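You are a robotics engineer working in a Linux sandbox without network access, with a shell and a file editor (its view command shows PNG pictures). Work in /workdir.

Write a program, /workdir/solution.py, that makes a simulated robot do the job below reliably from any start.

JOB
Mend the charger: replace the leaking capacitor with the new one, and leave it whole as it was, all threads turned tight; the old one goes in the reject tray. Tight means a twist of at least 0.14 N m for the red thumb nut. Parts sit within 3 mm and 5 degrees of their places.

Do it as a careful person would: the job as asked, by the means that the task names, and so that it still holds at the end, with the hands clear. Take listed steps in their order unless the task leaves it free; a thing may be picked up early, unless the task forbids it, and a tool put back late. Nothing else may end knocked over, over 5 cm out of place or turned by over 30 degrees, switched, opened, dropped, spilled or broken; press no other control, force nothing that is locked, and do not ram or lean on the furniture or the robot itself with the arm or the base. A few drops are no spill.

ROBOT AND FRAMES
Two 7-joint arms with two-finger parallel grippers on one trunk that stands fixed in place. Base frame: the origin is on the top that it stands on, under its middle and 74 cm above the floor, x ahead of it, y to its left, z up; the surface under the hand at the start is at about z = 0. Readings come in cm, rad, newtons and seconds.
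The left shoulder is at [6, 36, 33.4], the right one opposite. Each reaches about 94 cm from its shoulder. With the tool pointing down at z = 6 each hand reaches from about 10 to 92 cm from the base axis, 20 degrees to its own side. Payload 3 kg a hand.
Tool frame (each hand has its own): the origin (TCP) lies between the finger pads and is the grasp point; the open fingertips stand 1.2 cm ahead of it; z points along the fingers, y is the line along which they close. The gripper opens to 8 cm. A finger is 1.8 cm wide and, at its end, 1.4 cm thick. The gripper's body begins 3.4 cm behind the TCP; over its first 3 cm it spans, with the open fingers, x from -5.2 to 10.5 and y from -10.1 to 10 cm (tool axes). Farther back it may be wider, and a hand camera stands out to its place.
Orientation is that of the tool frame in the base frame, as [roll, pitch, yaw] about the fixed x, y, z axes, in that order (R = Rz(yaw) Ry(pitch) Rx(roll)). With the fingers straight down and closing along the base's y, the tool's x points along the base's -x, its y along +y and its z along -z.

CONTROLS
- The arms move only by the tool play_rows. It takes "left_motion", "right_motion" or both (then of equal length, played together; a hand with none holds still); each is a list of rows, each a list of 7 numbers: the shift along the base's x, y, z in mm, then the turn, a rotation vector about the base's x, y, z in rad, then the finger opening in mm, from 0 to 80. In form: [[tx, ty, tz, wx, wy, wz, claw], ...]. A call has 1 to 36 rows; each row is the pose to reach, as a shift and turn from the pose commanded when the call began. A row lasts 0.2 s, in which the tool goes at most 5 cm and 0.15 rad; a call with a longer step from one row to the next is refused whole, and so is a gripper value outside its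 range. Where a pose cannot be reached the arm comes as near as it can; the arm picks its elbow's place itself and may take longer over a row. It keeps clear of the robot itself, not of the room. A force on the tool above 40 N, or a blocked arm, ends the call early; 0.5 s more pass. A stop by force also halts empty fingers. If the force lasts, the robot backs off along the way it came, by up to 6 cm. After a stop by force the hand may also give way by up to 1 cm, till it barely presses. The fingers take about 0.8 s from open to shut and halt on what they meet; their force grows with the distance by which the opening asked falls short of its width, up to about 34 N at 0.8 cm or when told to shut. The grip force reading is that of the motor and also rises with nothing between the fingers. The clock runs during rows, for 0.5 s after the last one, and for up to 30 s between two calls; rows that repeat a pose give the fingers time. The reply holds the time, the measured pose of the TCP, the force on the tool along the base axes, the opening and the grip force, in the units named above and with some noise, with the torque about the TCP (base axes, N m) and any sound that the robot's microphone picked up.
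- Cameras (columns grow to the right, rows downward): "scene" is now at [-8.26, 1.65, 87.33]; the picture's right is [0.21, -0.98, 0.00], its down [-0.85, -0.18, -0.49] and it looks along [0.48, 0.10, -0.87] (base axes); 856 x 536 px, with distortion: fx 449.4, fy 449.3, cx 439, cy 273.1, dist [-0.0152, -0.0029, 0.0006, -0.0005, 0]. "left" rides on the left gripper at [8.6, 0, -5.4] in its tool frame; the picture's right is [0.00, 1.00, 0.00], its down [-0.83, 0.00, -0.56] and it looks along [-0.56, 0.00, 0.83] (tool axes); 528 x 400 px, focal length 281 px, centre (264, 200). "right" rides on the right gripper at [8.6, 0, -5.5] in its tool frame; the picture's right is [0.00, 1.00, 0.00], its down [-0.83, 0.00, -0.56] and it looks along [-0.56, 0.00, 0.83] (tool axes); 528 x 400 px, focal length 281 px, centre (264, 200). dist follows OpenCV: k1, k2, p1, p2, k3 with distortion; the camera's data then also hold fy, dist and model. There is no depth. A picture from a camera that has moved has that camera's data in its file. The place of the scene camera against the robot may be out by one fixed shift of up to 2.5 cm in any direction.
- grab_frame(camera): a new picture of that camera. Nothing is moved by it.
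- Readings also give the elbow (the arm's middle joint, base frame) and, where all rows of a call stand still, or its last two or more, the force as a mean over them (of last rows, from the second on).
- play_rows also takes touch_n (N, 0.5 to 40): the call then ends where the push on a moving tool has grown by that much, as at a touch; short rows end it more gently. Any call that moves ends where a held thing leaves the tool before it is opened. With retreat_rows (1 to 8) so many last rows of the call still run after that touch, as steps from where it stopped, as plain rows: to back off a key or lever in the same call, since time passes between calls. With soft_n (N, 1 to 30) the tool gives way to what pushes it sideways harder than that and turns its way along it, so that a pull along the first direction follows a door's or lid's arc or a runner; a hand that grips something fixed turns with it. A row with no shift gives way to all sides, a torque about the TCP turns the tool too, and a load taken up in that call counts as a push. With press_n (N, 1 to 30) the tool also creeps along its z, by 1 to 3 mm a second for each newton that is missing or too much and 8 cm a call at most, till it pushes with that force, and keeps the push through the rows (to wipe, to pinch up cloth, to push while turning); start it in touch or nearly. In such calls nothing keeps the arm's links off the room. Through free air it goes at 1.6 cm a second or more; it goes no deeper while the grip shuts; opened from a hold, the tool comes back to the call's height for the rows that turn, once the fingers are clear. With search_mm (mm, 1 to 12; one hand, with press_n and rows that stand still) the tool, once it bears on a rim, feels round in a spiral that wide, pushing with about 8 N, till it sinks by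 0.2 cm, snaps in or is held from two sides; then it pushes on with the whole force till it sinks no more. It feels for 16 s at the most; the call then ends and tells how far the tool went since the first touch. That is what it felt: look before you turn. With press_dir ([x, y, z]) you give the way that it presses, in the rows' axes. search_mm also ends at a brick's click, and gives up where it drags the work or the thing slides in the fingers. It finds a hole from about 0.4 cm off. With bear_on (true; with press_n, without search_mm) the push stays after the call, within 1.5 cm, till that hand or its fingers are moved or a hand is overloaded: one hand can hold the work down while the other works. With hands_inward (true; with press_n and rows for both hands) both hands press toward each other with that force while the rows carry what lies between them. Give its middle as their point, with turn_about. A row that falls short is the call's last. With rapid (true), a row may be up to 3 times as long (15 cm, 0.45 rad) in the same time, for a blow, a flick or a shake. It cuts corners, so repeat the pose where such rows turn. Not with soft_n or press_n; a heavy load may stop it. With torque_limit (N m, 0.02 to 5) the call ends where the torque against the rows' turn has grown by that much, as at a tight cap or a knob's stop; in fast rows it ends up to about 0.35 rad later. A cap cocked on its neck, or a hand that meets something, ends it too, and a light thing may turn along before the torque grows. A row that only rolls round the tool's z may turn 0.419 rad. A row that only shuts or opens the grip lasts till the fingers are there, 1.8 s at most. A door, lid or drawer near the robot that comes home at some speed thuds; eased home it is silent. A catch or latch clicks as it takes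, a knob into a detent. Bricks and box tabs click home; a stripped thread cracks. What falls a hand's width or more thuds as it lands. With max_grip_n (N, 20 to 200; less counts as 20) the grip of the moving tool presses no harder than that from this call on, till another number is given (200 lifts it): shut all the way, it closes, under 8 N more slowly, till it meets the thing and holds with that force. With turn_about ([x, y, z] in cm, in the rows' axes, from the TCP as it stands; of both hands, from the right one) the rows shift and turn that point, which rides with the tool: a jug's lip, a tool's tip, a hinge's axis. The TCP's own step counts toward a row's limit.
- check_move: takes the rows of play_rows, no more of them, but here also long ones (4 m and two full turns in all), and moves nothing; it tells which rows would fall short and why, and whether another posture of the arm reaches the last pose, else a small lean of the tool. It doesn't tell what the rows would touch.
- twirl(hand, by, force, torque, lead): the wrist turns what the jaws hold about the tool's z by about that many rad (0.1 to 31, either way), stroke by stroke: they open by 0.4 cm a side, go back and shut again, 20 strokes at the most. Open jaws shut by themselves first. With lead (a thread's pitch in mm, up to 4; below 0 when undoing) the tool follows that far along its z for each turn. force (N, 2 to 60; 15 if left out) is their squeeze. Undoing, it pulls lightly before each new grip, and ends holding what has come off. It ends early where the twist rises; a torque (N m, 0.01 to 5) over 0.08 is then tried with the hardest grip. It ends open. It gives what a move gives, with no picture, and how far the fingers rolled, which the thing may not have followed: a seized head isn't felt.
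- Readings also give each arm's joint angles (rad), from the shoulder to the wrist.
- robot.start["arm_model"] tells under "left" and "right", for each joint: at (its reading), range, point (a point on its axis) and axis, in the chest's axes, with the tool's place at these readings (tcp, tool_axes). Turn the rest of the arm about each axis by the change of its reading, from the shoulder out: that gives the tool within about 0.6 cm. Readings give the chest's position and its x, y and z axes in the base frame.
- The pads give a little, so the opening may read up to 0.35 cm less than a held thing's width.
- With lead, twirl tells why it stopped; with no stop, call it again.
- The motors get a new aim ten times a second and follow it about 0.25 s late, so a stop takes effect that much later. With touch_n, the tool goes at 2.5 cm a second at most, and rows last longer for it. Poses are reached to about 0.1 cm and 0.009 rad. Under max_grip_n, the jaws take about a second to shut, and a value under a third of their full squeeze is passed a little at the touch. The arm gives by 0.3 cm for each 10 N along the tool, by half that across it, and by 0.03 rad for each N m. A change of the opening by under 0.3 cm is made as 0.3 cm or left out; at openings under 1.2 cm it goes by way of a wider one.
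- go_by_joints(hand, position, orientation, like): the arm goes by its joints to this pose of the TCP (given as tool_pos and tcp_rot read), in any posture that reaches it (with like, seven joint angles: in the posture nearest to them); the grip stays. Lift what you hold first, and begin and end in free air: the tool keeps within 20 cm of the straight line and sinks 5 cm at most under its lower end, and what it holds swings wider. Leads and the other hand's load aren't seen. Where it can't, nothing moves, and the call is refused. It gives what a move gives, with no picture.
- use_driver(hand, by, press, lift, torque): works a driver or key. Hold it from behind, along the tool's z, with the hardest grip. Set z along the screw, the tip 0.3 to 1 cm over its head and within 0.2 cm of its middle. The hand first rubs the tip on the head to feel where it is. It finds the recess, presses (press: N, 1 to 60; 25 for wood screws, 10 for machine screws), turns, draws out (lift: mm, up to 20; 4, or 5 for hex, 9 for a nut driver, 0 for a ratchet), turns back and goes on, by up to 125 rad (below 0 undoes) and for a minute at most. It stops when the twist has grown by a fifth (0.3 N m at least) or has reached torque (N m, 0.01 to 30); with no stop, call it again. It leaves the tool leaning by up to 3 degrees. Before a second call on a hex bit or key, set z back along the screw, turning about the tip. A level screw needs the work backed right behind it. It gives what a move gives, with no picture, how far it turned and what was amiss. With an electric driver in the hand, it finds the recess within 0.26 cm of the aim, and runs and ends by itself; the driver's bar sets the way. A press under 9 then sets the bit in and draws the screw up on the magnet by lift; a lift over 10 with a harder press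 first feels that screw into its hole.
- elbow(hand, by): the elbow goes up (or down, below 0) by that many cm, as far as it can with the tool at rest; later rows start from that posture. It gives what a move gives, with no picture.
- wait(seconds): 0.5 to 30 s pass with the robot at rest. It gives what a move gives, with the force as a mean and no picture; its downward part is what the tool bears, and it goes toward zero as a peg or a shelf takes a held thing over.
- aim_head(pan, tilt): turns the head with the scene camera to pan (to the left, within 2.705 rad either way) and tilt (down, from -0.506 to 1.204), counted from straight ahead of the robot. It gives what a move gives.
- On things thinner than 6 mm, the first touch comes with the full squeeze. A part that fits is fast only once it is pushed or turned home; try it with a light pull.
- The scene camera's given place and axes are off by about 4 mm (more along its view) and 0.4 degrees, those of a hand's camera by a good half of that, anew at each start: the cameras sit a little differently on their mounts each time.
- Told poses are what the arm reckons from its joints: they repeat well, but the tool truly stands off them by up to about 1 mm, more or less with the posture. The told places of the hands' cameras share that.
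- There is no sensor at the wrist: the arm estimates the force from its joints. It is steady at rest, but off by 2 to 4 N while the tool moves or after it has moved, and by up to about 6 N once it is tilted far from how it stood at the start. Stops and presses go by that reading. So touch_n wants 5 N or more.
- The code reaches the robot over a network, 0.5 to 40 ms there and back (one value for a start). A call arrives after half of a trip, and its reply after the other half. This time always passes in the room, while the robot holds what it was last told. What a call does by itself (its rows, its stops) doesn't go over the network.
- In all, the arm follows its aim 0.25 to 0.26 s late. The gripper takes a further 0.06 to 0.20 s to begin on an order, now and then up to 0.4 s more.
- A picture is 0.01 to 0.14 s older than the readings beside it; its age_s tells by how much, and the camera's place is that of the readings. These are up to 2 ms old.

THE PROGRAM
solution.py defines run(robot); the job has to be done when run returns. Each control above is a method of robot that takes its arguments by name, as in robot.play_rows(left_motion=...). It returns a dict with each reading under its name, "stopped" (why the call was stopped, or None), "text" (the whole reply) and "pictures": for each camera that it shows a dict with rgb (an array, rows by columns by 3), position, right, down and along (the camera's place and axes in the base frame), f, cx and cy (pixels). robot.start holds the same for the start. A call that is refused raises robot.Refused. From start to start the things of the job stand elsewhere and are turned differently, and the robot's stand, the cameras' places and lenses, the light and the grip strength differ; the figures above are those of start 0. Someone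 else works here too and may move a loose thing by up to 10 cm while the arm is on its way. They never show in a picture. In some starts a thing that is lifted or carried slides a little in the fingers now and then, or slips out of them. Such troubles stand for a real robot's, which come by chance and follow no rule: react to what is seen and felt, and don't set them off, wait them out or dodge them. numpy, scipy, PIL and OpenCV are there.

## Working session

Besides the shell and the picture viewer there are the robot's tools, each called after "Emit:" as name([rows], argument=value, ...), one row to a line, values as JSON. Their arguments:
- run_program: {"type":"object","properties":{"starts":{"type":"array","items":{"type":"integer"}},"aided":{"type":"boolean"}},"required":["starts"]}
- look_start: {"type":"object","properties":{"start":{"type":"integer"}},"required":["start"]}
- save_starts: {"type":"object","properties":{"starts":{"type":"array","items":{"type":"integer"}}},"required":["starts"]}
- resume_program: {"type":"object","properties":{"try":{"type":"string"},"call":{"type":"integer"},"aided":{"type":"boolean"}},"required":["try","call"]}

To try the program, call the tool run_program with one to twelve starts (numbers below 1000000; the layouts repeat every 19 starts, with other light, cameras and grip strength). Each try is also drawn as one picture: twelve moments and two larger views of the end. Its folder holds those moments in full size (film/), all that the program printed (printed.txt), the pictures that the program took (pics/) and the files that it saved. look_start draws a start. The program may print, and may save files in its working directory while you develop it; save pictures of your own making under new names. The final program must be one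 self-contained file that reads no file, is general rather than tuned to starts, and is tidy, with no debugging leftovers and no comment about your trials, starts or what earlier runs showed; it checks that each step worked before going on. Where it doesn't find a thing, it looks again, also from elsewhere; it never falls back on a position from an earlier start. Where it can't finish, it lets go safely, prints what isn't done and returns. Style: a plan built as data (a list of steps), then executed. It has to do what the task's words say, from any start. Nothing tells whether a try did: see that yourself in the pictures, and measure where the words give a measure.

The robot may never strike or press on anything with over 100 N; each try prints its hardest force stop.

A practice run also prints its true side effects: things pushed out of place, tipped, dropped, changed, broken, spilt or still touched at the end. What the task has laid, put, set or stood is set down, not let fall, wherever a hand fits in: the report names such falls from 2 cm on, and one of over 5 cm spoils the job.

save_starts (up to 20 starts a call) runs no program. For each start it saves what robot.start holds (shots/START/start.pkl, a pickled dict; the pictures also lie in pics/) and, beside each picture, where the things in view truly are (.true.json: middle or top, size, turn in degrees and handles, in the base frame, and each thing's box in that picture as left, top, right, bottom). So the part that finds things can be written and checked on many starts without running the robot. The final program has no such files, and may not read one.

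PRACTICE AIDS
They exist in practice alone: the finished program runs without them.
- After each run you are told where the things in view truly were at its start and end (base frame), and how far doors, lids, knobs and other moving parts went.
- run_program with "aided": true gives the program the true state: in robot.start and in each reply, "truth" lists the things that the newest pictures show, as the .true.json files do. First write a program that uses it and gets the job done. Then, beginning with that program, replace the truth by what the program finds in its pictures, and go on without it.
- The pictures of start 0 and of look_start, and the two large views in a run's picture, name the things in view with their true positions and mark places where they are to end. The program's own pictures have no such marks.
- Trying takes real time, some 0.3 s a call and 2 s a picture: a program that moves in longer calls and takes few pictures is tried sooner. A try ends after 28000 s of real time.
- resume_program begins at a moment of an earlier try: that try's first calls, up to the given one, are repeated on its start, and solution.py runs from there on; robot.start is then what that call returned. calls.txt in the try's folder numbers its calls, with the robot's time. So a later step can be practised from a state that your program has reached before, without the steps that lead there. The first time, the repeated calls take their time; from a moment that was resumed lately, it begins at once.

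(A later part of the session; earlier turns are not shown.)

Emit:
run_program(starts=[248,249,250,251,252,253,254,255,256,257,258,259], aided=false)

```text
start 248: the program ran to its end; ended at 1386 s after 614 calls; force stops 0; side effects: none; picture: runs/082_start248/film.png
truly, at the start (base frame, cm): regulator board middle [22.8, 15.0, 7.9], turned -90.0 degrees; slotted guard middle [22.8, 15.0, 9.5], turned -90.0 degrees; new capacitor middle [12.3, 9.3, 1.5], turned 173.0 degrees; red thumb nut middle [22.8, 20.8, 10.9], turned -90.0 degrees; red thumb nut middle [22.8, 9.2, 10.9], turned -90.0 degrees; leaking capacitor middle [22.8, 15.0, 4.2], turned -90.0 degrees; reject tray top [34.2, -1.0, 0.4], turned 89.0 degrees; charger leaflet middle [51.0, 14.0, 13.3], turned -89.0 degrees; reject tray middle [34.2, -1.0, 1.4], turned -91.0 degrees; charger middle [26.0, 15.0, 5.6], turned -90.0 degrees
truly, at the end (base frame, cm): regulator board middle [22.8, 15.0, 7.9], turned -90.0 degrees; slotted guard middle [22.8, 15.1, 9.4], turned -90.0 degrees; new capacitor middle [22.7, 15.0, 4.2], turned 90.0 degrees; red thumb nut middle [22.7, 20.8, 10.9], turned 66.0 degrees; red thumb nut middle [22.7, 9.2, 10.9], turned 103.0 degrees; leaking capacitor middle [33.3, -0.2, 1.9], turned -78.0 degrees; reject tray top [34.2, -1.0, 0.4], turned 89.0 degrees; wiring chart middle [54.9, -48.0, 13.3], turned -90.0 degrees; red plug middle [26.3, -26.2, 0.7], turned -20.0 degrees
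While trying to put the board back: the board slipped out of the fingers.
The charger is mended.

start 249: the program ran to its end; ended at 1480 s after 723 calls; force stops 0; side effects: none; picture: runs/082_start249/film.png
truly, at the start (base frame, cm): regulator board middle [32.8, 15.0, 7.9], turned -90.0 degrees; spacer sleeve middle [32.8, 9.2, 8.5], turned -90.0 degrees; slotted guard middle [32.8, 15.0, 9.5], turned -90.0 degrees; new capacitor middle [25.0, -8.3, 1.5], turned 135.0 degrees; red thumb nut middle [32.8, 20.8, 10.9], turned -90.0 degrees; red thumb nut middle [32.8, 9.2, 10.9], turned -90.0 degrees; leaking capacitor middle [32.8, 15.0, 4.2], turned -90.0 degrees; reject tray top [41.8, -3.3, 0.4], turned 97.0 degrees; charger leaflet middle [59.4, 10.5, 13.3], turned -90.0 degrees; charger middle [36.0, 15.0, 5.6], turned -90.0 degrees; reject tray middle [41.8, -3.3, 1.4], turned -83.0 degrees; red plug middle [36.3, -26.2, 0.7], turned -20.0 degrees
truly, at the end (base frame, cm): regulator board middle [32.6, 15.0, 7.9], turned -90.0 degrees; spacer sleeve middle [32.6, 9.2, 8.5], turned -89.0 degrees; slotted guard middle [32.6, 15.0, 9.4], turned -90.0 degrees; new capacitor middle [32.6, 14.9, 4.2], turned 90.0 degrees; red thumb nut middle [32.6, 20.7, 10.9], turned -120.0 degrees; red thumb nut middle [32.7, 9.1, 10.9], turned -172.0 degrees; leaking capacitor middle [41.0, -3.5, 1.9], turned -74.0 degrees; reject tray top [41.8, -3.3, 0.4], turned 97.0 degrees; wiring chart middle [64.9, -48.0, 13.3], turned -90.0 degrees; red plug middle [36.3, -26.2, 0.7], turned -20.0 degrees; white plug middle [25.0, -25.4, 0.7], turned -20.0 degrees; black plug middle [28.7, -24.2, 0.7], turned -20.0 degrees; yellow plug middle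 [32.6, -23.4, 0.7], turned -20.0 degrees
While trying to plug in the new capacitor: the new capacitor is not where it was.
While trying to turn the second thumb nut tight: the second nut slipped out of the fingers.
While trying to turn the first thumb nut tight: the first nut slipped out of the fingers.
The charger is mended.

start 250: the program ran to its end; ended at 1551 s after 728 calls; force stops 0; side effects: none; picture: runs/082_start250/film.png
truly, at the start (base frame, cm): regulator board middle [22.8, 15.0, 7.9], turned -90.0 degrees; slotted guard middle [22.8, 15.0, 9.5], turned -90.0 degrees; new capacitor middle [12.1, 14.3, 1.5], turned -30.0 degrees; red thumb nut middle [22.8, 20.8, 10.9], turned -90.0 degrees; red thumb nut middle [22.8, 9.2, 10.9], turned -90.0 degrees; reject tray top [32.5, -3.2, 0.4], turned 92.0 degrees; charger leaflet middle [52.4, 20.7, 13.3], turned -88.0 degrees; reject tray middle [32.5, -3.2, 1.4], turned -88.0 degrees
truly, at the end (base frame, cm): regulator board middle [22.7, 15.0, 7.9], turned -89.0 degrees; slotted guard middle [22.7, 15.0, 9.4], turned -90.0 degrees; new capacitor middle [22.7, 14.9, 4.2], turned -90.0 degrees; red thumb nut middle [22.7, 20.7, 10.9], turned -155.0 degrees; red thumb nut middle [22.7, 9.1, 10.9], turned 101.0 degrees; leaking capacitor middle [32.6, -4.7, 1.9], turned 125.0 degrees; reject tray top [32.5, -3.2, 0.4], turned 92.0 degrees; wiring chart middle [54.9, -48.0, 13.3], turned -90.0 degrees; red plug middle [26.3, -26.2, 0.7], turned -20.0 degrees
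While trying to plug in the new capacitor: the new capacitor is not where it was.
While trying to plug in the new capacitor: the fingers met something on their way to the new capacitor.
The charger is mended.

start 251: the program ran to its end; ended at 1375 s after 584 calls; force stops 0; side effects: none; picture: runs/082_start251/film.png
truly, at the start (base frame, cm): regulator board middle [22.8, 20.0, 7.9], turned -90.0 degrees; slotted guard middle [22.8, 20.0, 9.5], turned -90.0 degrees; new capacitor middle [15.2, -2.1, 1.5], turned 16.0 degrees; red thumb nut middle [22.8, 25.8, 10.9], turned -90.0 degrees; red thumb nut middle [22.8, 14.2, 10.9], turned -90.0 degrees; reject tray top [29.2, -1.9, 0.4], turned 74.0 degrees; charger leaflet middle [49.5, 22.4, 13.3], turned -80.0 degrees; reject tray middle [29.2, -1.9, 1.4], turned -106.0 degrees; charger middle [26.0, 20.0, 5.6], turned -90.0 degrees
truly, at the end (base frame, cm): regulator board middle [22.8, 20.1, 7.9], turned -90.0 degrees; spacer sleeve middle [22.7, 25.9, 8.5], turned -96.0 degrees; slotted guard middle [22.7, 20.1, 9.4], turned -90.0 degrees; new capacitor middle [22.7, 20.0, 4.2], turned 90.0 degrees; red thumb nut middle [22.7, 25.8, 10.9], turned -151.0 degrees; red thumb nut middle [22.7, 14.2, 10.9], turned 91.0 degrees; leaking capacitor middle [30.0, -1.4, 1.9], turned -8.0 degrees; reject tray top [29.2, -1.9, 0.4], turned 74.0 degrees; wiring chart middle [54.9, -43.0, 13.3], turned -90.0 degrees
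The charger is mended.

start 252: the program ran to its end; ended at 1495 s after 687 calls; force stops 0; side effects: none; picture: runs/082_start252/film.png
truly, at the start (base frame, cm): regulator board middle [22.8, 15.0, 7.9], turned -90.0 degrees; slotted guard middle [22.8, 15.0, 9.5], turned -90.0 degrees; new capacitor middle [12.5, -9.7, 1.5], turned 101.0 degrees; red thumb nut middle [22.8, 20.8, 10.9], turned -90.0 degrees; red thumb nut middle [22.8, 9.2, 10.9], turned -90.0 degrees; reject tray top [29.3, -5.5, 0.4], turned 84.0 degrees; charger leaflet middle [49.1, 6.4, 13.3], turned -81.0 degrees; reject tray middle [29.3, -5.5, 1.4], turned -96.0 degrees; charger middle [26.0, 15.0, 5.6], turned -90.0 degrees
truly, at the end (base frame, cm): regulator board middle [22.8, 15.1, 7.9], turned -90.0 degrees; slotted guard middle [22.8, 15.1, 9.4], turned -90.0 degrees; new capacitor middle [22.8, 15.1, 4.2], turned 90.0 degrees; red thumb nut middle [22.8, 20.8, 10.9], turned -171.0 degrees; red thumb nut middle [22.8, 9.2, 10.9], turned 112.0 degrees; leaking capacitor middle [28.7, -4.6, 1.9], turned 95.0 degrees; reject tray top [29.3, -5.5, 0.4], turned 84.0 degrees; wiring chart middle [54.9, -48.0, 13.3], turned -90.0 degrees; red plug middle [26.3, -26.2, 0.7], turned -20.0 degrees
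While trying to plug in the new capacitor: the blades of the new capacitor were not seen.
While trying to plug in the new capacitor: the new capacitor is not where it was.
The charger is mended.

start 253: the program ran to its end; ended at 1392 s after 587 calls; force stops 0; side effects: none; picture: runs/082_start253/film.png
truly, at the start (base frame, cm): regulator board middle [27.8, 15.0, 7.9], turned -90.0 degrees; slotted guard middle [27.8, 15.0, 9.5], turned -90.0 degrees; new capacitor middle [26.6, 30.3, 1.5], turned 42.0 degrees; red thumb nut middle [27.8, 20.8, 10.9], turned -90.0 degrees; red thumb nut middle [27.8, 9.2, 10.9], turned -90.0 degrees; reject tray top [33.1, -2.4, 0.4], turned 77.0 degrees; charger leaflet middle [51.6, 6.3, 13.3], turned -90.0 degrees; reject tray middle [33.1, -2.4, 1.4], turned -103.0 degrees; charger middle [31.0, 15.0, 5.6], turned -90.0 degrees
truly, at the end (base frame, cm): regulator board middle [27.7, 15.1, 7.9], turned -90.0 degrees; slotted guard middle [27.7, 15.1, 9.4], turned -91.0 degrees; new capacitor middle [27.6, 15.0, 4.2], turned 90.0 degrees; red thumb nut middle [27.7, 20.8, 10.9], turned -153.0 degrees; red thumb nut middle [27.6, 9.2, 10.9], turned 10.0 degrees; leaking capacitor middle [32.4, -1.4, 1.9], turned -91.0 degrees; reject tray top [33.1, -2.4, 0.4], turned 77.0 degrees; wiring chart middle [59.9, -48.0, 13.3], turned -90.0 degrees; red plug middle [31.3, -26.2, 0.7], turned -20.0 degrees; yellow plug middle [27.6, -23.4, 0.7], turned -20.0 degrees; black plug middle [23.7, -24.2, 0.7], turned -20.0 degrees; white plug middle [20.0, -25.4, 0.7], turned -20.0 degrees
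While trying to plug in the new capacitor: the fingers met something on their way to the new capacitor.
The charger is mended.

start 254: the program ran to its end; ended at 1312 s after 560 calls; force stops 0; side effects: none; picture: runs/082_start254/film.png
truly, at the start (base frame, cm): regulator board middle [32.8, 15.0, 7.9], turned -90.0 degrees; slotted guard middle [32.8, 15.0, 9.5], turned -90.0 degrees; new capacitor middle [18.4, 9.8, 1.5], turned 77.0 degrees; red thumb nut middle [32.8, 20.8, 10.9], turned -90.0 degrees; red thumb nut middle [32.8, 9.2, 10.9], turned -90.0 degrees; leaking capacitor middle [32.8, 15.0, 4.2], turned -90.0 degrees; reject tray top [40.2, -3.4, 0.4], turned 89.0 degrees; charger leaflet middle [59.1, 11.1, 13.3], turned -85.0 degrees; reject tray middle [40.2, -3.4, 1.4], turned -91.0 degrees; charger middle [36.0, 15.0, 5.6], turned -90.0 degrees
truly, at the end (base frame, cm): regulator board middle [32.6, 15.0, 7.9], turned -90.0 degrees; spacer sleeve middle [32.6, 20.8, 8.5], turned -96.0 degrees; slotted guard middle [32.6, 15.0, 9.4], turned -90.0 degrees; new capacitor middle [32.6, 14.9, 4.2], turned 90.0 degrees; red thumb nut middle [32.6, 20.7, 10.9], turned -149.0 degrees; red thumb nut middle [32.6, 9.1, 10.9], turned 47.0 degrees; leaking capacitor middle [39.4, -2.6, 1.9], turned -82.0 degrees; reject tray top [40.2, -3.4, 0.4], turned 89.0 degrees; wiring chart middle [64.9, -48.0, 13.3], turned -90.0 degrees; red plug middle [36.3, -26.2, 0.7], turned -20.0 degrees; white plug middle [25.0, -25.4, 0.7], turned -20.0 degrees; black plug middle [28.7, -24.2, 0.7], turned -20.0 degrees; yellow plug middle [32.6, -23.4, 0.7], turned -20.0 degrees
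The charger is mended.

start 255: the program ran to its end; ended at 1494 s after 712 calls; force stops 0; side effects: none; picture: runs/082_start255/film.png
truly, at the start (base frame, cm): regulator board middle [27.8, 20.0, 7.9], turned -90.0 degrees; slotted guard middle [27.8, 20.0, 9.5], turned -90.0 degrees; new capacitor middle [11.7, 13.9, 1.5], turned -145.0 degrees; red thumb nut middle [27.8, 25.8, 10.9], turned -90.0 degrees; red thumb nut middle [27.8, 14.2, 10.9], turned -90.0 degrees; leaking capacitor middle [27.8, 20.0, 4.2], turned -90.0 degrees; reject tray top [32.8, 2.9, 0.4], turned 95.0 degrees; charger leaflet middle [53.2, 13.8, 13.3], turned -98.0 degrees; reject tray middle [32.8, 2.9, 1.4], turned -85.0 degrees; charger middle [31.0, 20.0, 5.6], turned -90.0 degrees; capacitor holder middle [21.0, 2.4, 0.6], turned -85.0 degrees; red plug middle [31.3, -21.2, 0.7], turned -20.0 degrees; yellow plug middle [27.6, -18.4, 0.7], turned -20.0 degrees; black plug middle [23.7, -19.2, 0.7], turned -20.0 degrees
truly, at the end (base frame, cm): regulator board middle [27.7, 20.1, 7.9], turned -90.0 degrees; slotted guard middle [27.7, 20.1, 9.4], turned -90.0 degrees; new capacitor middle [27.7, 20.0, 4.2], turned 90.0 degrees; red thumb nut middle [27.7, 25.8, 10.9], turned 167.0 degrees; red thumb nut middle [27.7, 14.2, 10.9], turned 79.0 degrees; leaking capacitor middle [31.8, 3.4, 1.9], turned -76.0 degrees; reject tray top [32.8, 2.9, 0.4], turned 95.0 degrees; wiring chart middle [59.9, -43.0, 13.3], turned -90.0 degrees
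While trying to turn the second thumb nut tight: the second nut is not where it was.
The charger is mended.

start 256: the program ran to its end; ended at 1343 s after 606 calls; force stops 0; side effects: none; picture: runs/082_start256/film.png
truly, at the start (base frame, cm): regulator board middle [32.8, 25.0, 7.9], turned -90.0 degrees; spacer sleeve middle [32.8, 30.8, 8.5], turned -90.0 degrees; slotted guard middle [32.8, 25.0, 9.5], turned -90.0 degrees; new capacitor middle [20.3, 21.4, 1.5], turned 86.0 degrees; red thumb nut middle [32.8, 30.8, 10.9], turned -90.0 degrees; red thumb nut middle [32.8, 19.2, 10.9], turned -90.0 degrees; leaking capacitor middle [32.8, 25.0, 4.2], turned -90.0 degrees; reject tray top [39.5, 6.7, 0.4], turned 72.0 degrees; charger leaflet middle [61.2, 26.4, 13.3], turned -93.0 degrees; reject tray middle [39.5, 6.7, 1.4], turned -108.0 degrees; charger middle [36.0, 25.0, 5.6], turned -90.0 degrees; capacitor holder middle [28.5, 4.9, 0.6], turned -78.0 degrees
truly, at the end (base frame, cm): regulator board middle [32.7, 25.1, 7.9], turned -90.0 degrees; slotted guard middle [32.7, 25.1, 9.4], turned -90.0 degrees; new capacitor middle [32.8, 25.0, 4.2], turned 90.0 degrees; red thumb nut middle [32.8, 30.8, 10.9], turned -149.0 degrees; red thumb nut middle [32.7, 19.2, 10.9], turned 79.0 degrees; leaking capacitor middle [39.1, 6.2, 1.9], turned 81.0 degrees; reject tray top [39.5, 6.7, 0.4], turned 72.0 degrees; wiring chart middle [64.9, -38.0, 13.3], turned -90.0 degrees
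While trying to plug in the new capacitor: the new capacitor slipped out of the fingers.
The charger is mended.

start 257: the program ran to its end; ended at 1356 s after 588 calls; force stops 0; side effects: none; picture: runs/082_start257/film.png
truly, at the start (base frame, cm): regulator board middle [27.8, 15.0, 7.9], turned -90.0 degrees; slotted guard middle [27.8, 15.0, 9.5], turned -90.0 degrees; new capacitor middle [17.9, 13.3, 1.5], turned 37.0 degrees; red thumb nut middle [27.8, 20.8, 10.9], turned -90.0 degrees; red thumb nut middle [27.8, 9.2, 10.9], turned -90.0 degrees; leaking capacitor middle [27.8, 15.0, 4.2], turned -90.0 degrees; reject tray top [34.0, -5.5, 0.4], turned 86.0 degrees; charger leaflet middle [54.3, 11.9, 13.3], turned -95.0 degrees
truly, at the end (base frame, cm): regulator board middle [27.6, 15.0, 7.9], turned -90.0 degrees; slotted guard middle [27.6, 15.0, 9.4], turned -90.0 degrees; new capacitor middle [27.7, 15.0, 4.2], turned 91.0 degrees; red thumb nut middle [27.7, 20.7, 10.9], turned 151.0 degrees; red thumb nut middle [27.7, 9.1, 10.9], turned 31.0 degrees; leaking capacitor middle [33.3, -5.6, 1.9], turned 93.0 degrees; reject tray top [34.0, -5.5, 0.4], turned 86.0 degrees; wiring chart middle [59.9, -48.0, 13.3], turned -90.0 degrees; red plug middle [31.3, -26.2, 0.7], turned -20.0 degrees; yellow plug middle [27.6, -23.4, 0.7], turned -20.0 degrees; black plug middle [23.7, -24.2, 0.7], turned -20.0 degrees; white plug middle [20.0, -25.4, 0.7], turned -20.0 degrees
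The charger is mended.

start 258: the program ran to its end; ended at 1333 s after 579 calls; force stops 0; side effects: none; picture: runs/082_start258/film.png
truly, at the start (base frame, cm): regulator board middle [32.8, 15.0, 7.9], turned -90.0 degrees; slotted guard middle [32.8, 15.0, 9.5], turned -90.0 degrees; new capacitor middle [11.5, 0.7, 1.5], turned 174.0 degrees; red thumb nut middle [32.8, 20.8, 10.9], turned -90.0 degrees; red thumb nut middle [32.8, 9.2, 10.9], turned -90.0 degrees; leaking capacitor middle [32.8, 15.0, 4.2], turned -90.0 degrees; reject tray top [38.2, -5.0, 0.4], turned 86.0 degrees; charger leaflet middle [58.7, 7.9, 13.3], turned -91.0 degrees; reject tray middle [38.2, -5.0, 1.4], turned -94.0 degrees; red plug middle [36.3, -26.2, 0.7], turned -20.0 degrees; yellow plug middle [32.6, -23.4, 0.7], turned -20.0 degrees; charger middle [36.0, 15.0, 5.6], turned -90.0 degrees; black plug middle [28.7, -24.2, 0.7], turned -20.0 degrees
truly, at the end (base frame, cm): regulator board middle [32.4, 15.0, 7.9], turned -90.0 degrees; slotted guard middle [32.4, 15.0, 9.4], turned -90.0 degrees; new capacitor middle [32.5, 15.0, 4.2], turned 91.0 degrees; red thumb nut middle [32.5, 20.7, 10.9], turned -151.0 degrees; red thumb nut middle [32.5, 9.1, 10.9], turned 31.0 degrees; leaking capacitor middle [37.3, -4.2, 1.9], turned -83.0 degrees; reject tray top [38.2, -5.0, 0.4], turned 86.0 degrees; wiring chart middle [64.9, -48.0, 13.3], turned -90.0 degrees; red plug middle [36.3, -26.2, 0.7], turned -20.0 degrees; white plug middle [25.0, -25.4, 0.7], turned -20.0 degrees; black plug middle [28.7, -24.2, 0.7], turned -20.0 degrees; yellow plug middle [32.6, -23.4, 0.7], turned -20.0 degrees
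The charger is mended.

start 259: the program ran to its end; ended at 1317 s after 587 calls; force stops 0; side effects: none; picture: runs/082_start259/film.png
truly, at the start (base frame, cm): regulator board middle [32.8, 20.0, 7.9], turned -90.0 degrees; slotted guard middle [32.8, 20.0, 9.5], turned -90.0 degrees; new capacitor middle [23.8, 24.5, 1.5], turned -41.0 degrees; red thumb nut middle [32.8, 25.8, 10.9], turned -90.0 degrees; red thumb nut middle [32.8, 14.2, 10.9], turned -90.0 degrees; leaking capacitor middle [32.8, 20.0, 4.2], turned -90.0 degrees; reject tray top [43.1, -0.6, 0.4], turned 95.0 degrees; charger leaflet middle [61.9, 18.5, 13.3], turned -86.0 degrees; reject tray middle [43.1, -0.6, 1.4], turned -85.0 degrees; charger middle [36.0, 20.0, 5.6], turned -90.0 degrees; capacitor holder middle [30.6, -0.7, 0.6], turned -75.0 degrees
truly, at the end (base frame, cm): regulator board middle [32.6, 20.1, 7.9], turned -90.0 degrees; slotted guard middle [32.6, 20.0, 9.4], turned -90.0 degrees; new capacitor middle [32.7, 20.0, 4.2], turned 89.0 degrees; red thumb nut middle [32.7, 25.8, 10.9], turned -148.0 degrees; red thumb nut middle [32.7, 14.2, 10.9], turned 79.0 degrees; leaking capacitor middle [41.7, 1.3, 1.9], turned -75.0 degrees; reject tray top [43.1, -0.6, 0.4], turned 95.0 degrees; wiring chart middle [64.9, -43.0, 13.3], turned -90.0 degrees
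The charger is mended.
```

```bash
cd /workdir; ls runs/082_start250 runs/082_start250/film; cat runs/082_start250/printed.txt; grep -n -iE "polar|stripe|minus|plus|keyed|way round" solution.py | head -50; ls runs | tail -40
```

```text
runs/082_start250:
calls.txt
film
film.png
pics
printed.txt
solution.py

runs/082_start250/film:
00_0s.png
01_24s.png
02_47s.png
03_86s.png
04_109s.png
05_290s.png
06_483s.png
07_599s.png
08_744s.png
09_973s.png
10_1241s.png
11_1551s.png
While trying to plug in the new capacitor: the new capacitor is not where it was.
While trying to plug in the new capacitor: the fingers met something on their way to the new capacitor.
The charger is mended.
079_start228
079_start229
079_start60
079_start76
080_start236
080_start237
080_start238
080_start239
080_start240
080_start241
080_start242
080_start243
080_start244
080_start245
080_start246
080_start247
081_start100
081_start106
081_start201
081_start205
081_start211
081_start213
081_start232
081_start235
081_start237
081_start239
081_start58
081_start85
082_start248
082_start249
082_start250
082_start251
082_start252
082_start253
082_start254
082_start255
082_start256
082_start257
082_start258
082_start259
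```

View /workdir/runs/082_start250/film.png

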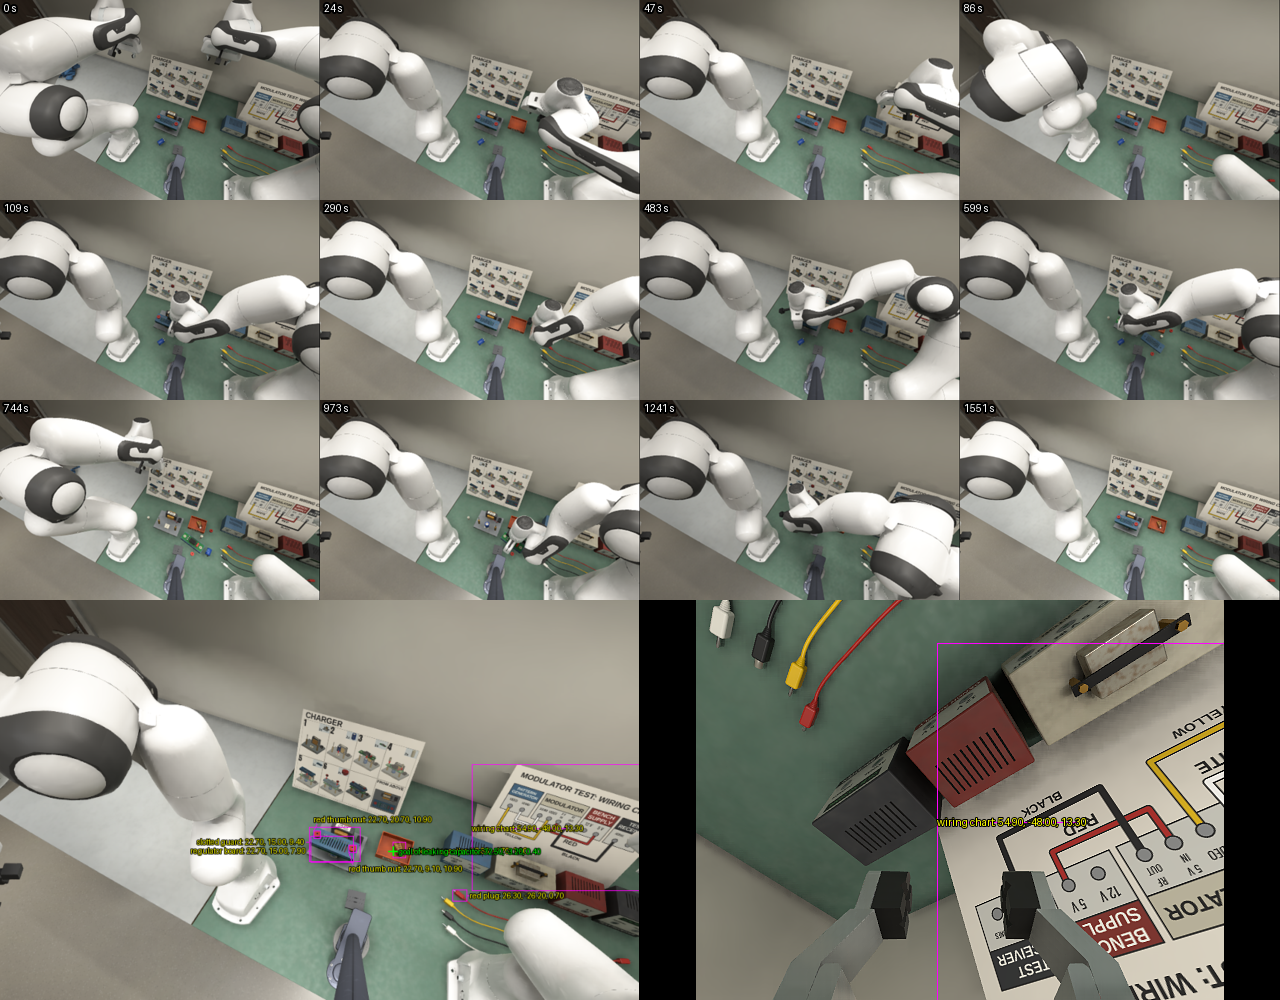

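```bash
cd /workdir; ls; ls src dev; grep -n -iE "capacitor|blade" solution.py | head -90; ls runs/082_start250/pics | wc -l; ls runs/082_start250/pics | grep png | tr '\n' ' '
```

```text
__pycache__
build.sh
dev
mk.sh
pics
runs
shots
solution.py
src
start0
dev:
bare.py
bare2.py
bl.py
bl2.py
bl3.py
ce.py
cf.py
cl.py
cz.py
d1.py
d2.py
d5.py
d6.py
d7.py
d8.py
d9.py
drift.py
ds.py
e1.py
e2.py
e3.py
e4.py
e5.py
ed.py
ev.py
ev2.py
ev3.py
ev4.py
far.py
flip.py
full.py
ga.py
hook.py
hue.py
hue2.py
jl.py
leaf.py
lg.sh
lib0.py
maps.py
mast.py
mont.py
mp.py
nut.py
nuts.py
park.py
pk.py
pk2.py
pv.py
r1.py
res.py
roll.py
see.py
sg.py
sl.py
slides.py
st.py
st229.py
state.py
sv.py
tr.py
tz.py
ud.py
unt.py
unused.py
vis.py
wed.py
why.py

src:
a_head.py
b_arm.py
c_view.py
d_parts.py
e_find.py
e_grasp.py
f_work.py
g_plan.py
1:"""Mend the charger: swap the leaking capacitor for the new one and close it up again.
3:The right hand does the work. The left hand takes the new capacitor off the bench and passes
712:BLADES = [Patch(box(0.4, (y - 0.06, y + 0.06), (-0.7, 0)), "lighter") for y in (-0.6, 0.6)]
713:BLADE_TIPS = [Patch(box(0.44, (y - 0.07, y + 0.07), (-0.7, -0.69)), "lighter") for y in (-0.6, 0.6)]
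714:BLADE_END = BLADE_TIPS + [Patch(drum(1.45, 0.5, 3.95)), Patch(drum(1.43, 0, 0.1), "any")]
716:CAPACITOR_RESTS = [on_its_side(1.5, 4.0), UPRIGHT, upside_down(3.95)]
717:CAPACITOR_PINCHES = round_pinches(2.87, (3.6, 2.0, 0.7), -0.7, 3.92)
718:NEW_CAPACITOR = Kind(
719:    BLADES + [Patch(drum(1.46, 0, 3.92), "blue"), Patch(drum(1.0, 3.93), "lighter")],
720:    ("blue", 2), math.pi, CAPACITOR_RESTS, CAPACITOR_PINCHES, is_round=True)
721:OLD_CAPACITOR = Kind(
723:    ("brown", 0), 0, CAPACITOR_RESTS, CAPACITOR_PINCHES, is_round=True)
742:    "old capacitor": (OLD_CAPACITOR, level(0, 0, SOCKET_TOP, -SKEW)),
743:    "new capacitor": (NEW_CAPACITOR, shift(z=SOCKET_TOP)),
921:            if part.kind is not NEW_CAPACITOR:
1094:    return is_upturned(kind, pose) or (kind in (NEW_CAPACITOR, SLEEVE) and abs(pose[2, 2]) < 0.2)
1114:                   is_plain and tilt_of(pose) < deg(5) and kind is not NEW_CAPACITOR)
1189:IN_HAND = {NUT: (NUT.patches, AS_GRIPPED), SLEEVE: (SLEEVE_IN_SHADE, AS_GRIPPED), NEW_CAPACITOR: (BARREL, PASSED_OVER)}
1195:ENTRY = {NEW_CAPACITOR: SOCKET_TOP + 0.7, BOARD: STUD_TOP, SLEEVE: STUD_TOP, GUARD: STUD_TOP - 1.45, NUT: STUD_TOP}
1311:    def gauge_blades(self, part):
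1312:        """Measure with the left camera how the blades of a held capacitor stand."""
1315:        ends = [fit(BLADE_END, pose, [view], (0.3, 0.3, 0.3, 0.02, 0.02, 2.0)) for pose in poses]
1316:        tips = [fit(BLADE_TIPS, end.pose, [view], (0.1, 0.1, 0.1, 0, 0, 2.0), reaches=(4, 3, 3, 2)) for end in ends]
1319:            raise Trouble(f"the blades of the {part.name} were not seen")
1434:        if part.kind in (OLD_CAPACITOR, NEW_CAPACITOR):
1536:        if part.kind is NEW_CAPACITOR:
1537:            self.gauge_blades(part)
1543:        rolls = np.radians(range(-35, 36, 5) if part.kind is NEW_CAPACITOR else [0])
1553:        if part.kind is NEW_CAPACITOR:
1554:            self.gauge_blades(part)
1587:        """Find the charger, the tray and the new capacitor, and see where the mat is bare."""
1589:        for thing in (self.bench.charger, self.bench.tray, self.bench.parts["new capacitor"]):
1625:        for name in ("guard", "new capacitor", "first nut", "second nut", "first sleeve", "second sleeve"):
1692:        """The pose in which a held capacitor lies on the floor of the tray, or leans on it ready to lie down."""
1705:        """Pull the old capacitor and lay it in the tray."""
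1760:        """Push the new capacitor into the socket till it snaps in."""
1808:    Step("put the leaking capacitor in the reject tray", Mender.discard, "old capacitor"),
1810:    Step("plug in the new capacitor", Mender.plug_in, "new capacitor"),
192
000_left.png 000_right.png 000_scene.png 011_right.png 014_right.png 018_right.png 021_right.png 025_right.png 028_right.png 032_right.png 035_right.png 039_right.png 042_right.png 047_right.png 062_left.png 068_left.png 073_left.png 095_right.png 100_right.png 127_right.png 131_right.png 136_right.png 160_right.png 165_right.png 169_right.png 185_right.png 190_right.png 194_right.png 211_right.png 216_right.png 220_right.png 235_right.png 239_right.png 244_right.png 255_right.png 260_right.png 264_right.png 268_right.png 272_right.png 285_right.png 293_right.png 297_right.png 301_right.png 305_right.png 310_right.png 314_right.png 318_right.png 322_right.png 328_right.png 346_right.png 350_right.png 363_left.png 376_right.png 380_right.png 384_right.png 388_right.png 392_right.png 396_right.png 401_right.png 415_right.png 419_right.png 423_right.png 437_left.png 450_right.png 454_right.png 459_right.png 473_right.png 477_right.png 490_left.png 502_left.png 512_left.png 522_right.png 532_right.png 536_right.png 541_right.png 550_right.png 559_right.png 563_right.png 568_right.png 576_right.png 587_right.png 591_right.png 596_right.png 604_right.png 614_right.png 618_right.png 623_right.png 630_right.png 640_right.png 644_right.png 649_right.png 656_right.png 706_right.png 710_right.png 715_right.png 722_right.png 
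```

```bash
cd /workdir; ls -t /tmp/*.png *.png 2>/dev/null | grep -iE "leaf|cap|sock" | head -40; ls *.md *.txt 2>/dev/null
```

```text
(no output)
```

```bash
cd /workdir; cat dev/leaf.py | head -40; sed -n 1530,1560p solution.py; sed -n 1755,1780p solution.py
python3 - <<'E'
from PIL import Image, ImageDraw
d='runs/082_start250/pics/'
names=['490_left','502_left','512_left','522_right','532_right','536_right']
W=Image.new('RGB',(528*3,800))
for i,n in enumerate(names):
    im=Image.open(d+n+'.png').convert('RGB'); ImageDraw.Draw(im).text((4,4),n,fill='yellow'); W.paste(im,((i%3)*528,(i//3)*400))
W.save('/tmp/cap250.png')
E
```

```text
import cv2,glob,sys,numpy as np
for r in sys.argv[1:]:
    fs=sorted(glob.glob(r+'/film/*.png')); a=cv2.imread(fs[0],0)
    m=(a[:110,150:420]>170).astype(np.uint8); m=cv2.morphologyEx(m,cv2.MORPH_CLOSE,np.ones((5,5),np.uint8))
    n,l,st,_=cv2.connectedComponentsWithStats(m); k=1+np.argmax(st[1:,4]); x,y,w,h,_=st[k]; x+=150
    t=a[max(y-3,0):y+22,x-4:x+60]; out=[]
    for f in fs:
        b=cv2.imread(f,0); s=cv2.matchTemplate(b,t,cv2.TM_CCOEFF_NORMED); _,v,_,p=cv2.minMaxLoc(s); out.append('%d,%d'%(p[0]-x+4,p[1]-max(y-3,0)) if v>.7 else '?')
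    print(r[5:],(x,y,w,h),*out)

    def pass_over(self, part):
        """Give a part that the left hand holds crosswise or upside down to the right hand, top first."""
        left, right = self.left, self.right
        left.straighten()
        left.go_by_joints(HAND_OVER if part.kind.is_round else TURN_OVER, OFFERING)
        if part.kind is NEW_CAPACITOR:
            self.gauge_blades(part)
        along = -part.pose[:3, 2]
        across = unit(np.cross(along, left.pose[:3, 2]))
        facing = part.pose @ shift(z=length_of(part.kind) - 0.35)
        facing[:3, :3] = np.array([np.cross(across, along), across, along]).T
        skew = yaw_of(FLIP @ inverse(facing) @ part.pose)
        rolls = np.radians(range(-35, 36, 5) if part.kind is NEW_CAPACITOR else [0])
        misfits = np.abs(np.abs(wrap(skew + rolls, math.pi)) - SKEW) + np.abs(rolls) / 2
        grasp = facing @ turn(z=rolls[misfits.argmin()])
        right.grip(part.kind.width + PLAY)
        right.move(grasp @ shift(z=-10), grasp @ shift(z=-3))
        self.close_on(right, part, grasp, part.kind.width)
        self.take(right, part)
        left.load = None
        left.grip(left.gap + PLAY)
        left.move(left.pose @ shift(1.0, 0, -1.5), stride=1.0)
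        if part.kind is NEW_CAPACITOR:
            self.gauge_blades(part)
        self.part_hands()
        self.call_on(right)

    def part_hands(self):
        """Draw the empty hand away if the two have met."""
        if apart(self.left.pose, self.right.pose)[0] < 8:
        part = self.bench.parts[name]
        self.thread_on(part, proud=0.3)
        self.leave_fitted(part)

    def plug_in(self, name):
        """Push the new capacitor into the socket till it snaps in."""
        part, arm = self.bench.parts[name], self.right
        self.slide_home(part, self.line_up(part))
        if not any("snap" in arm.stand(press_n=force, search_mm=3)["text"] for force in (20, 28)):
            raise Trouble(f"the {name} does not snap into the socket")
        self.leave_fitted(part)

    def screw_on(self, name):
        """Put a nut on its stud, run it down and turn it tight."""
        part, arm, charger = self.bench.parts[name], self.right, self.bench.charger
        self.thread_on(part, proud=0.8)
        seated = charger.pose @ part.seat @ shift(z=part.kind.grip) @ FLIP
        height = part.pose[2, 3] + part.kind.grip - 0.1
        part.carrier, part.offset, part.parking, arm.load = charger, part.seat, None, None
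        arm.grip(part.kind.width + PLAY)
        rolled = 0.0
        for _ in range(7):
            arm.settle(at_height(seated, max(height, seated[2, 3])))
            reply = arm.twirl(31, lead=LEAD, torque=SNUG)
            rolled, height = rolled + abs(reply["fingers rolled"]), arm.pose[2, 3]
            if "twist" in reply["text"] and rolled > 25:
```

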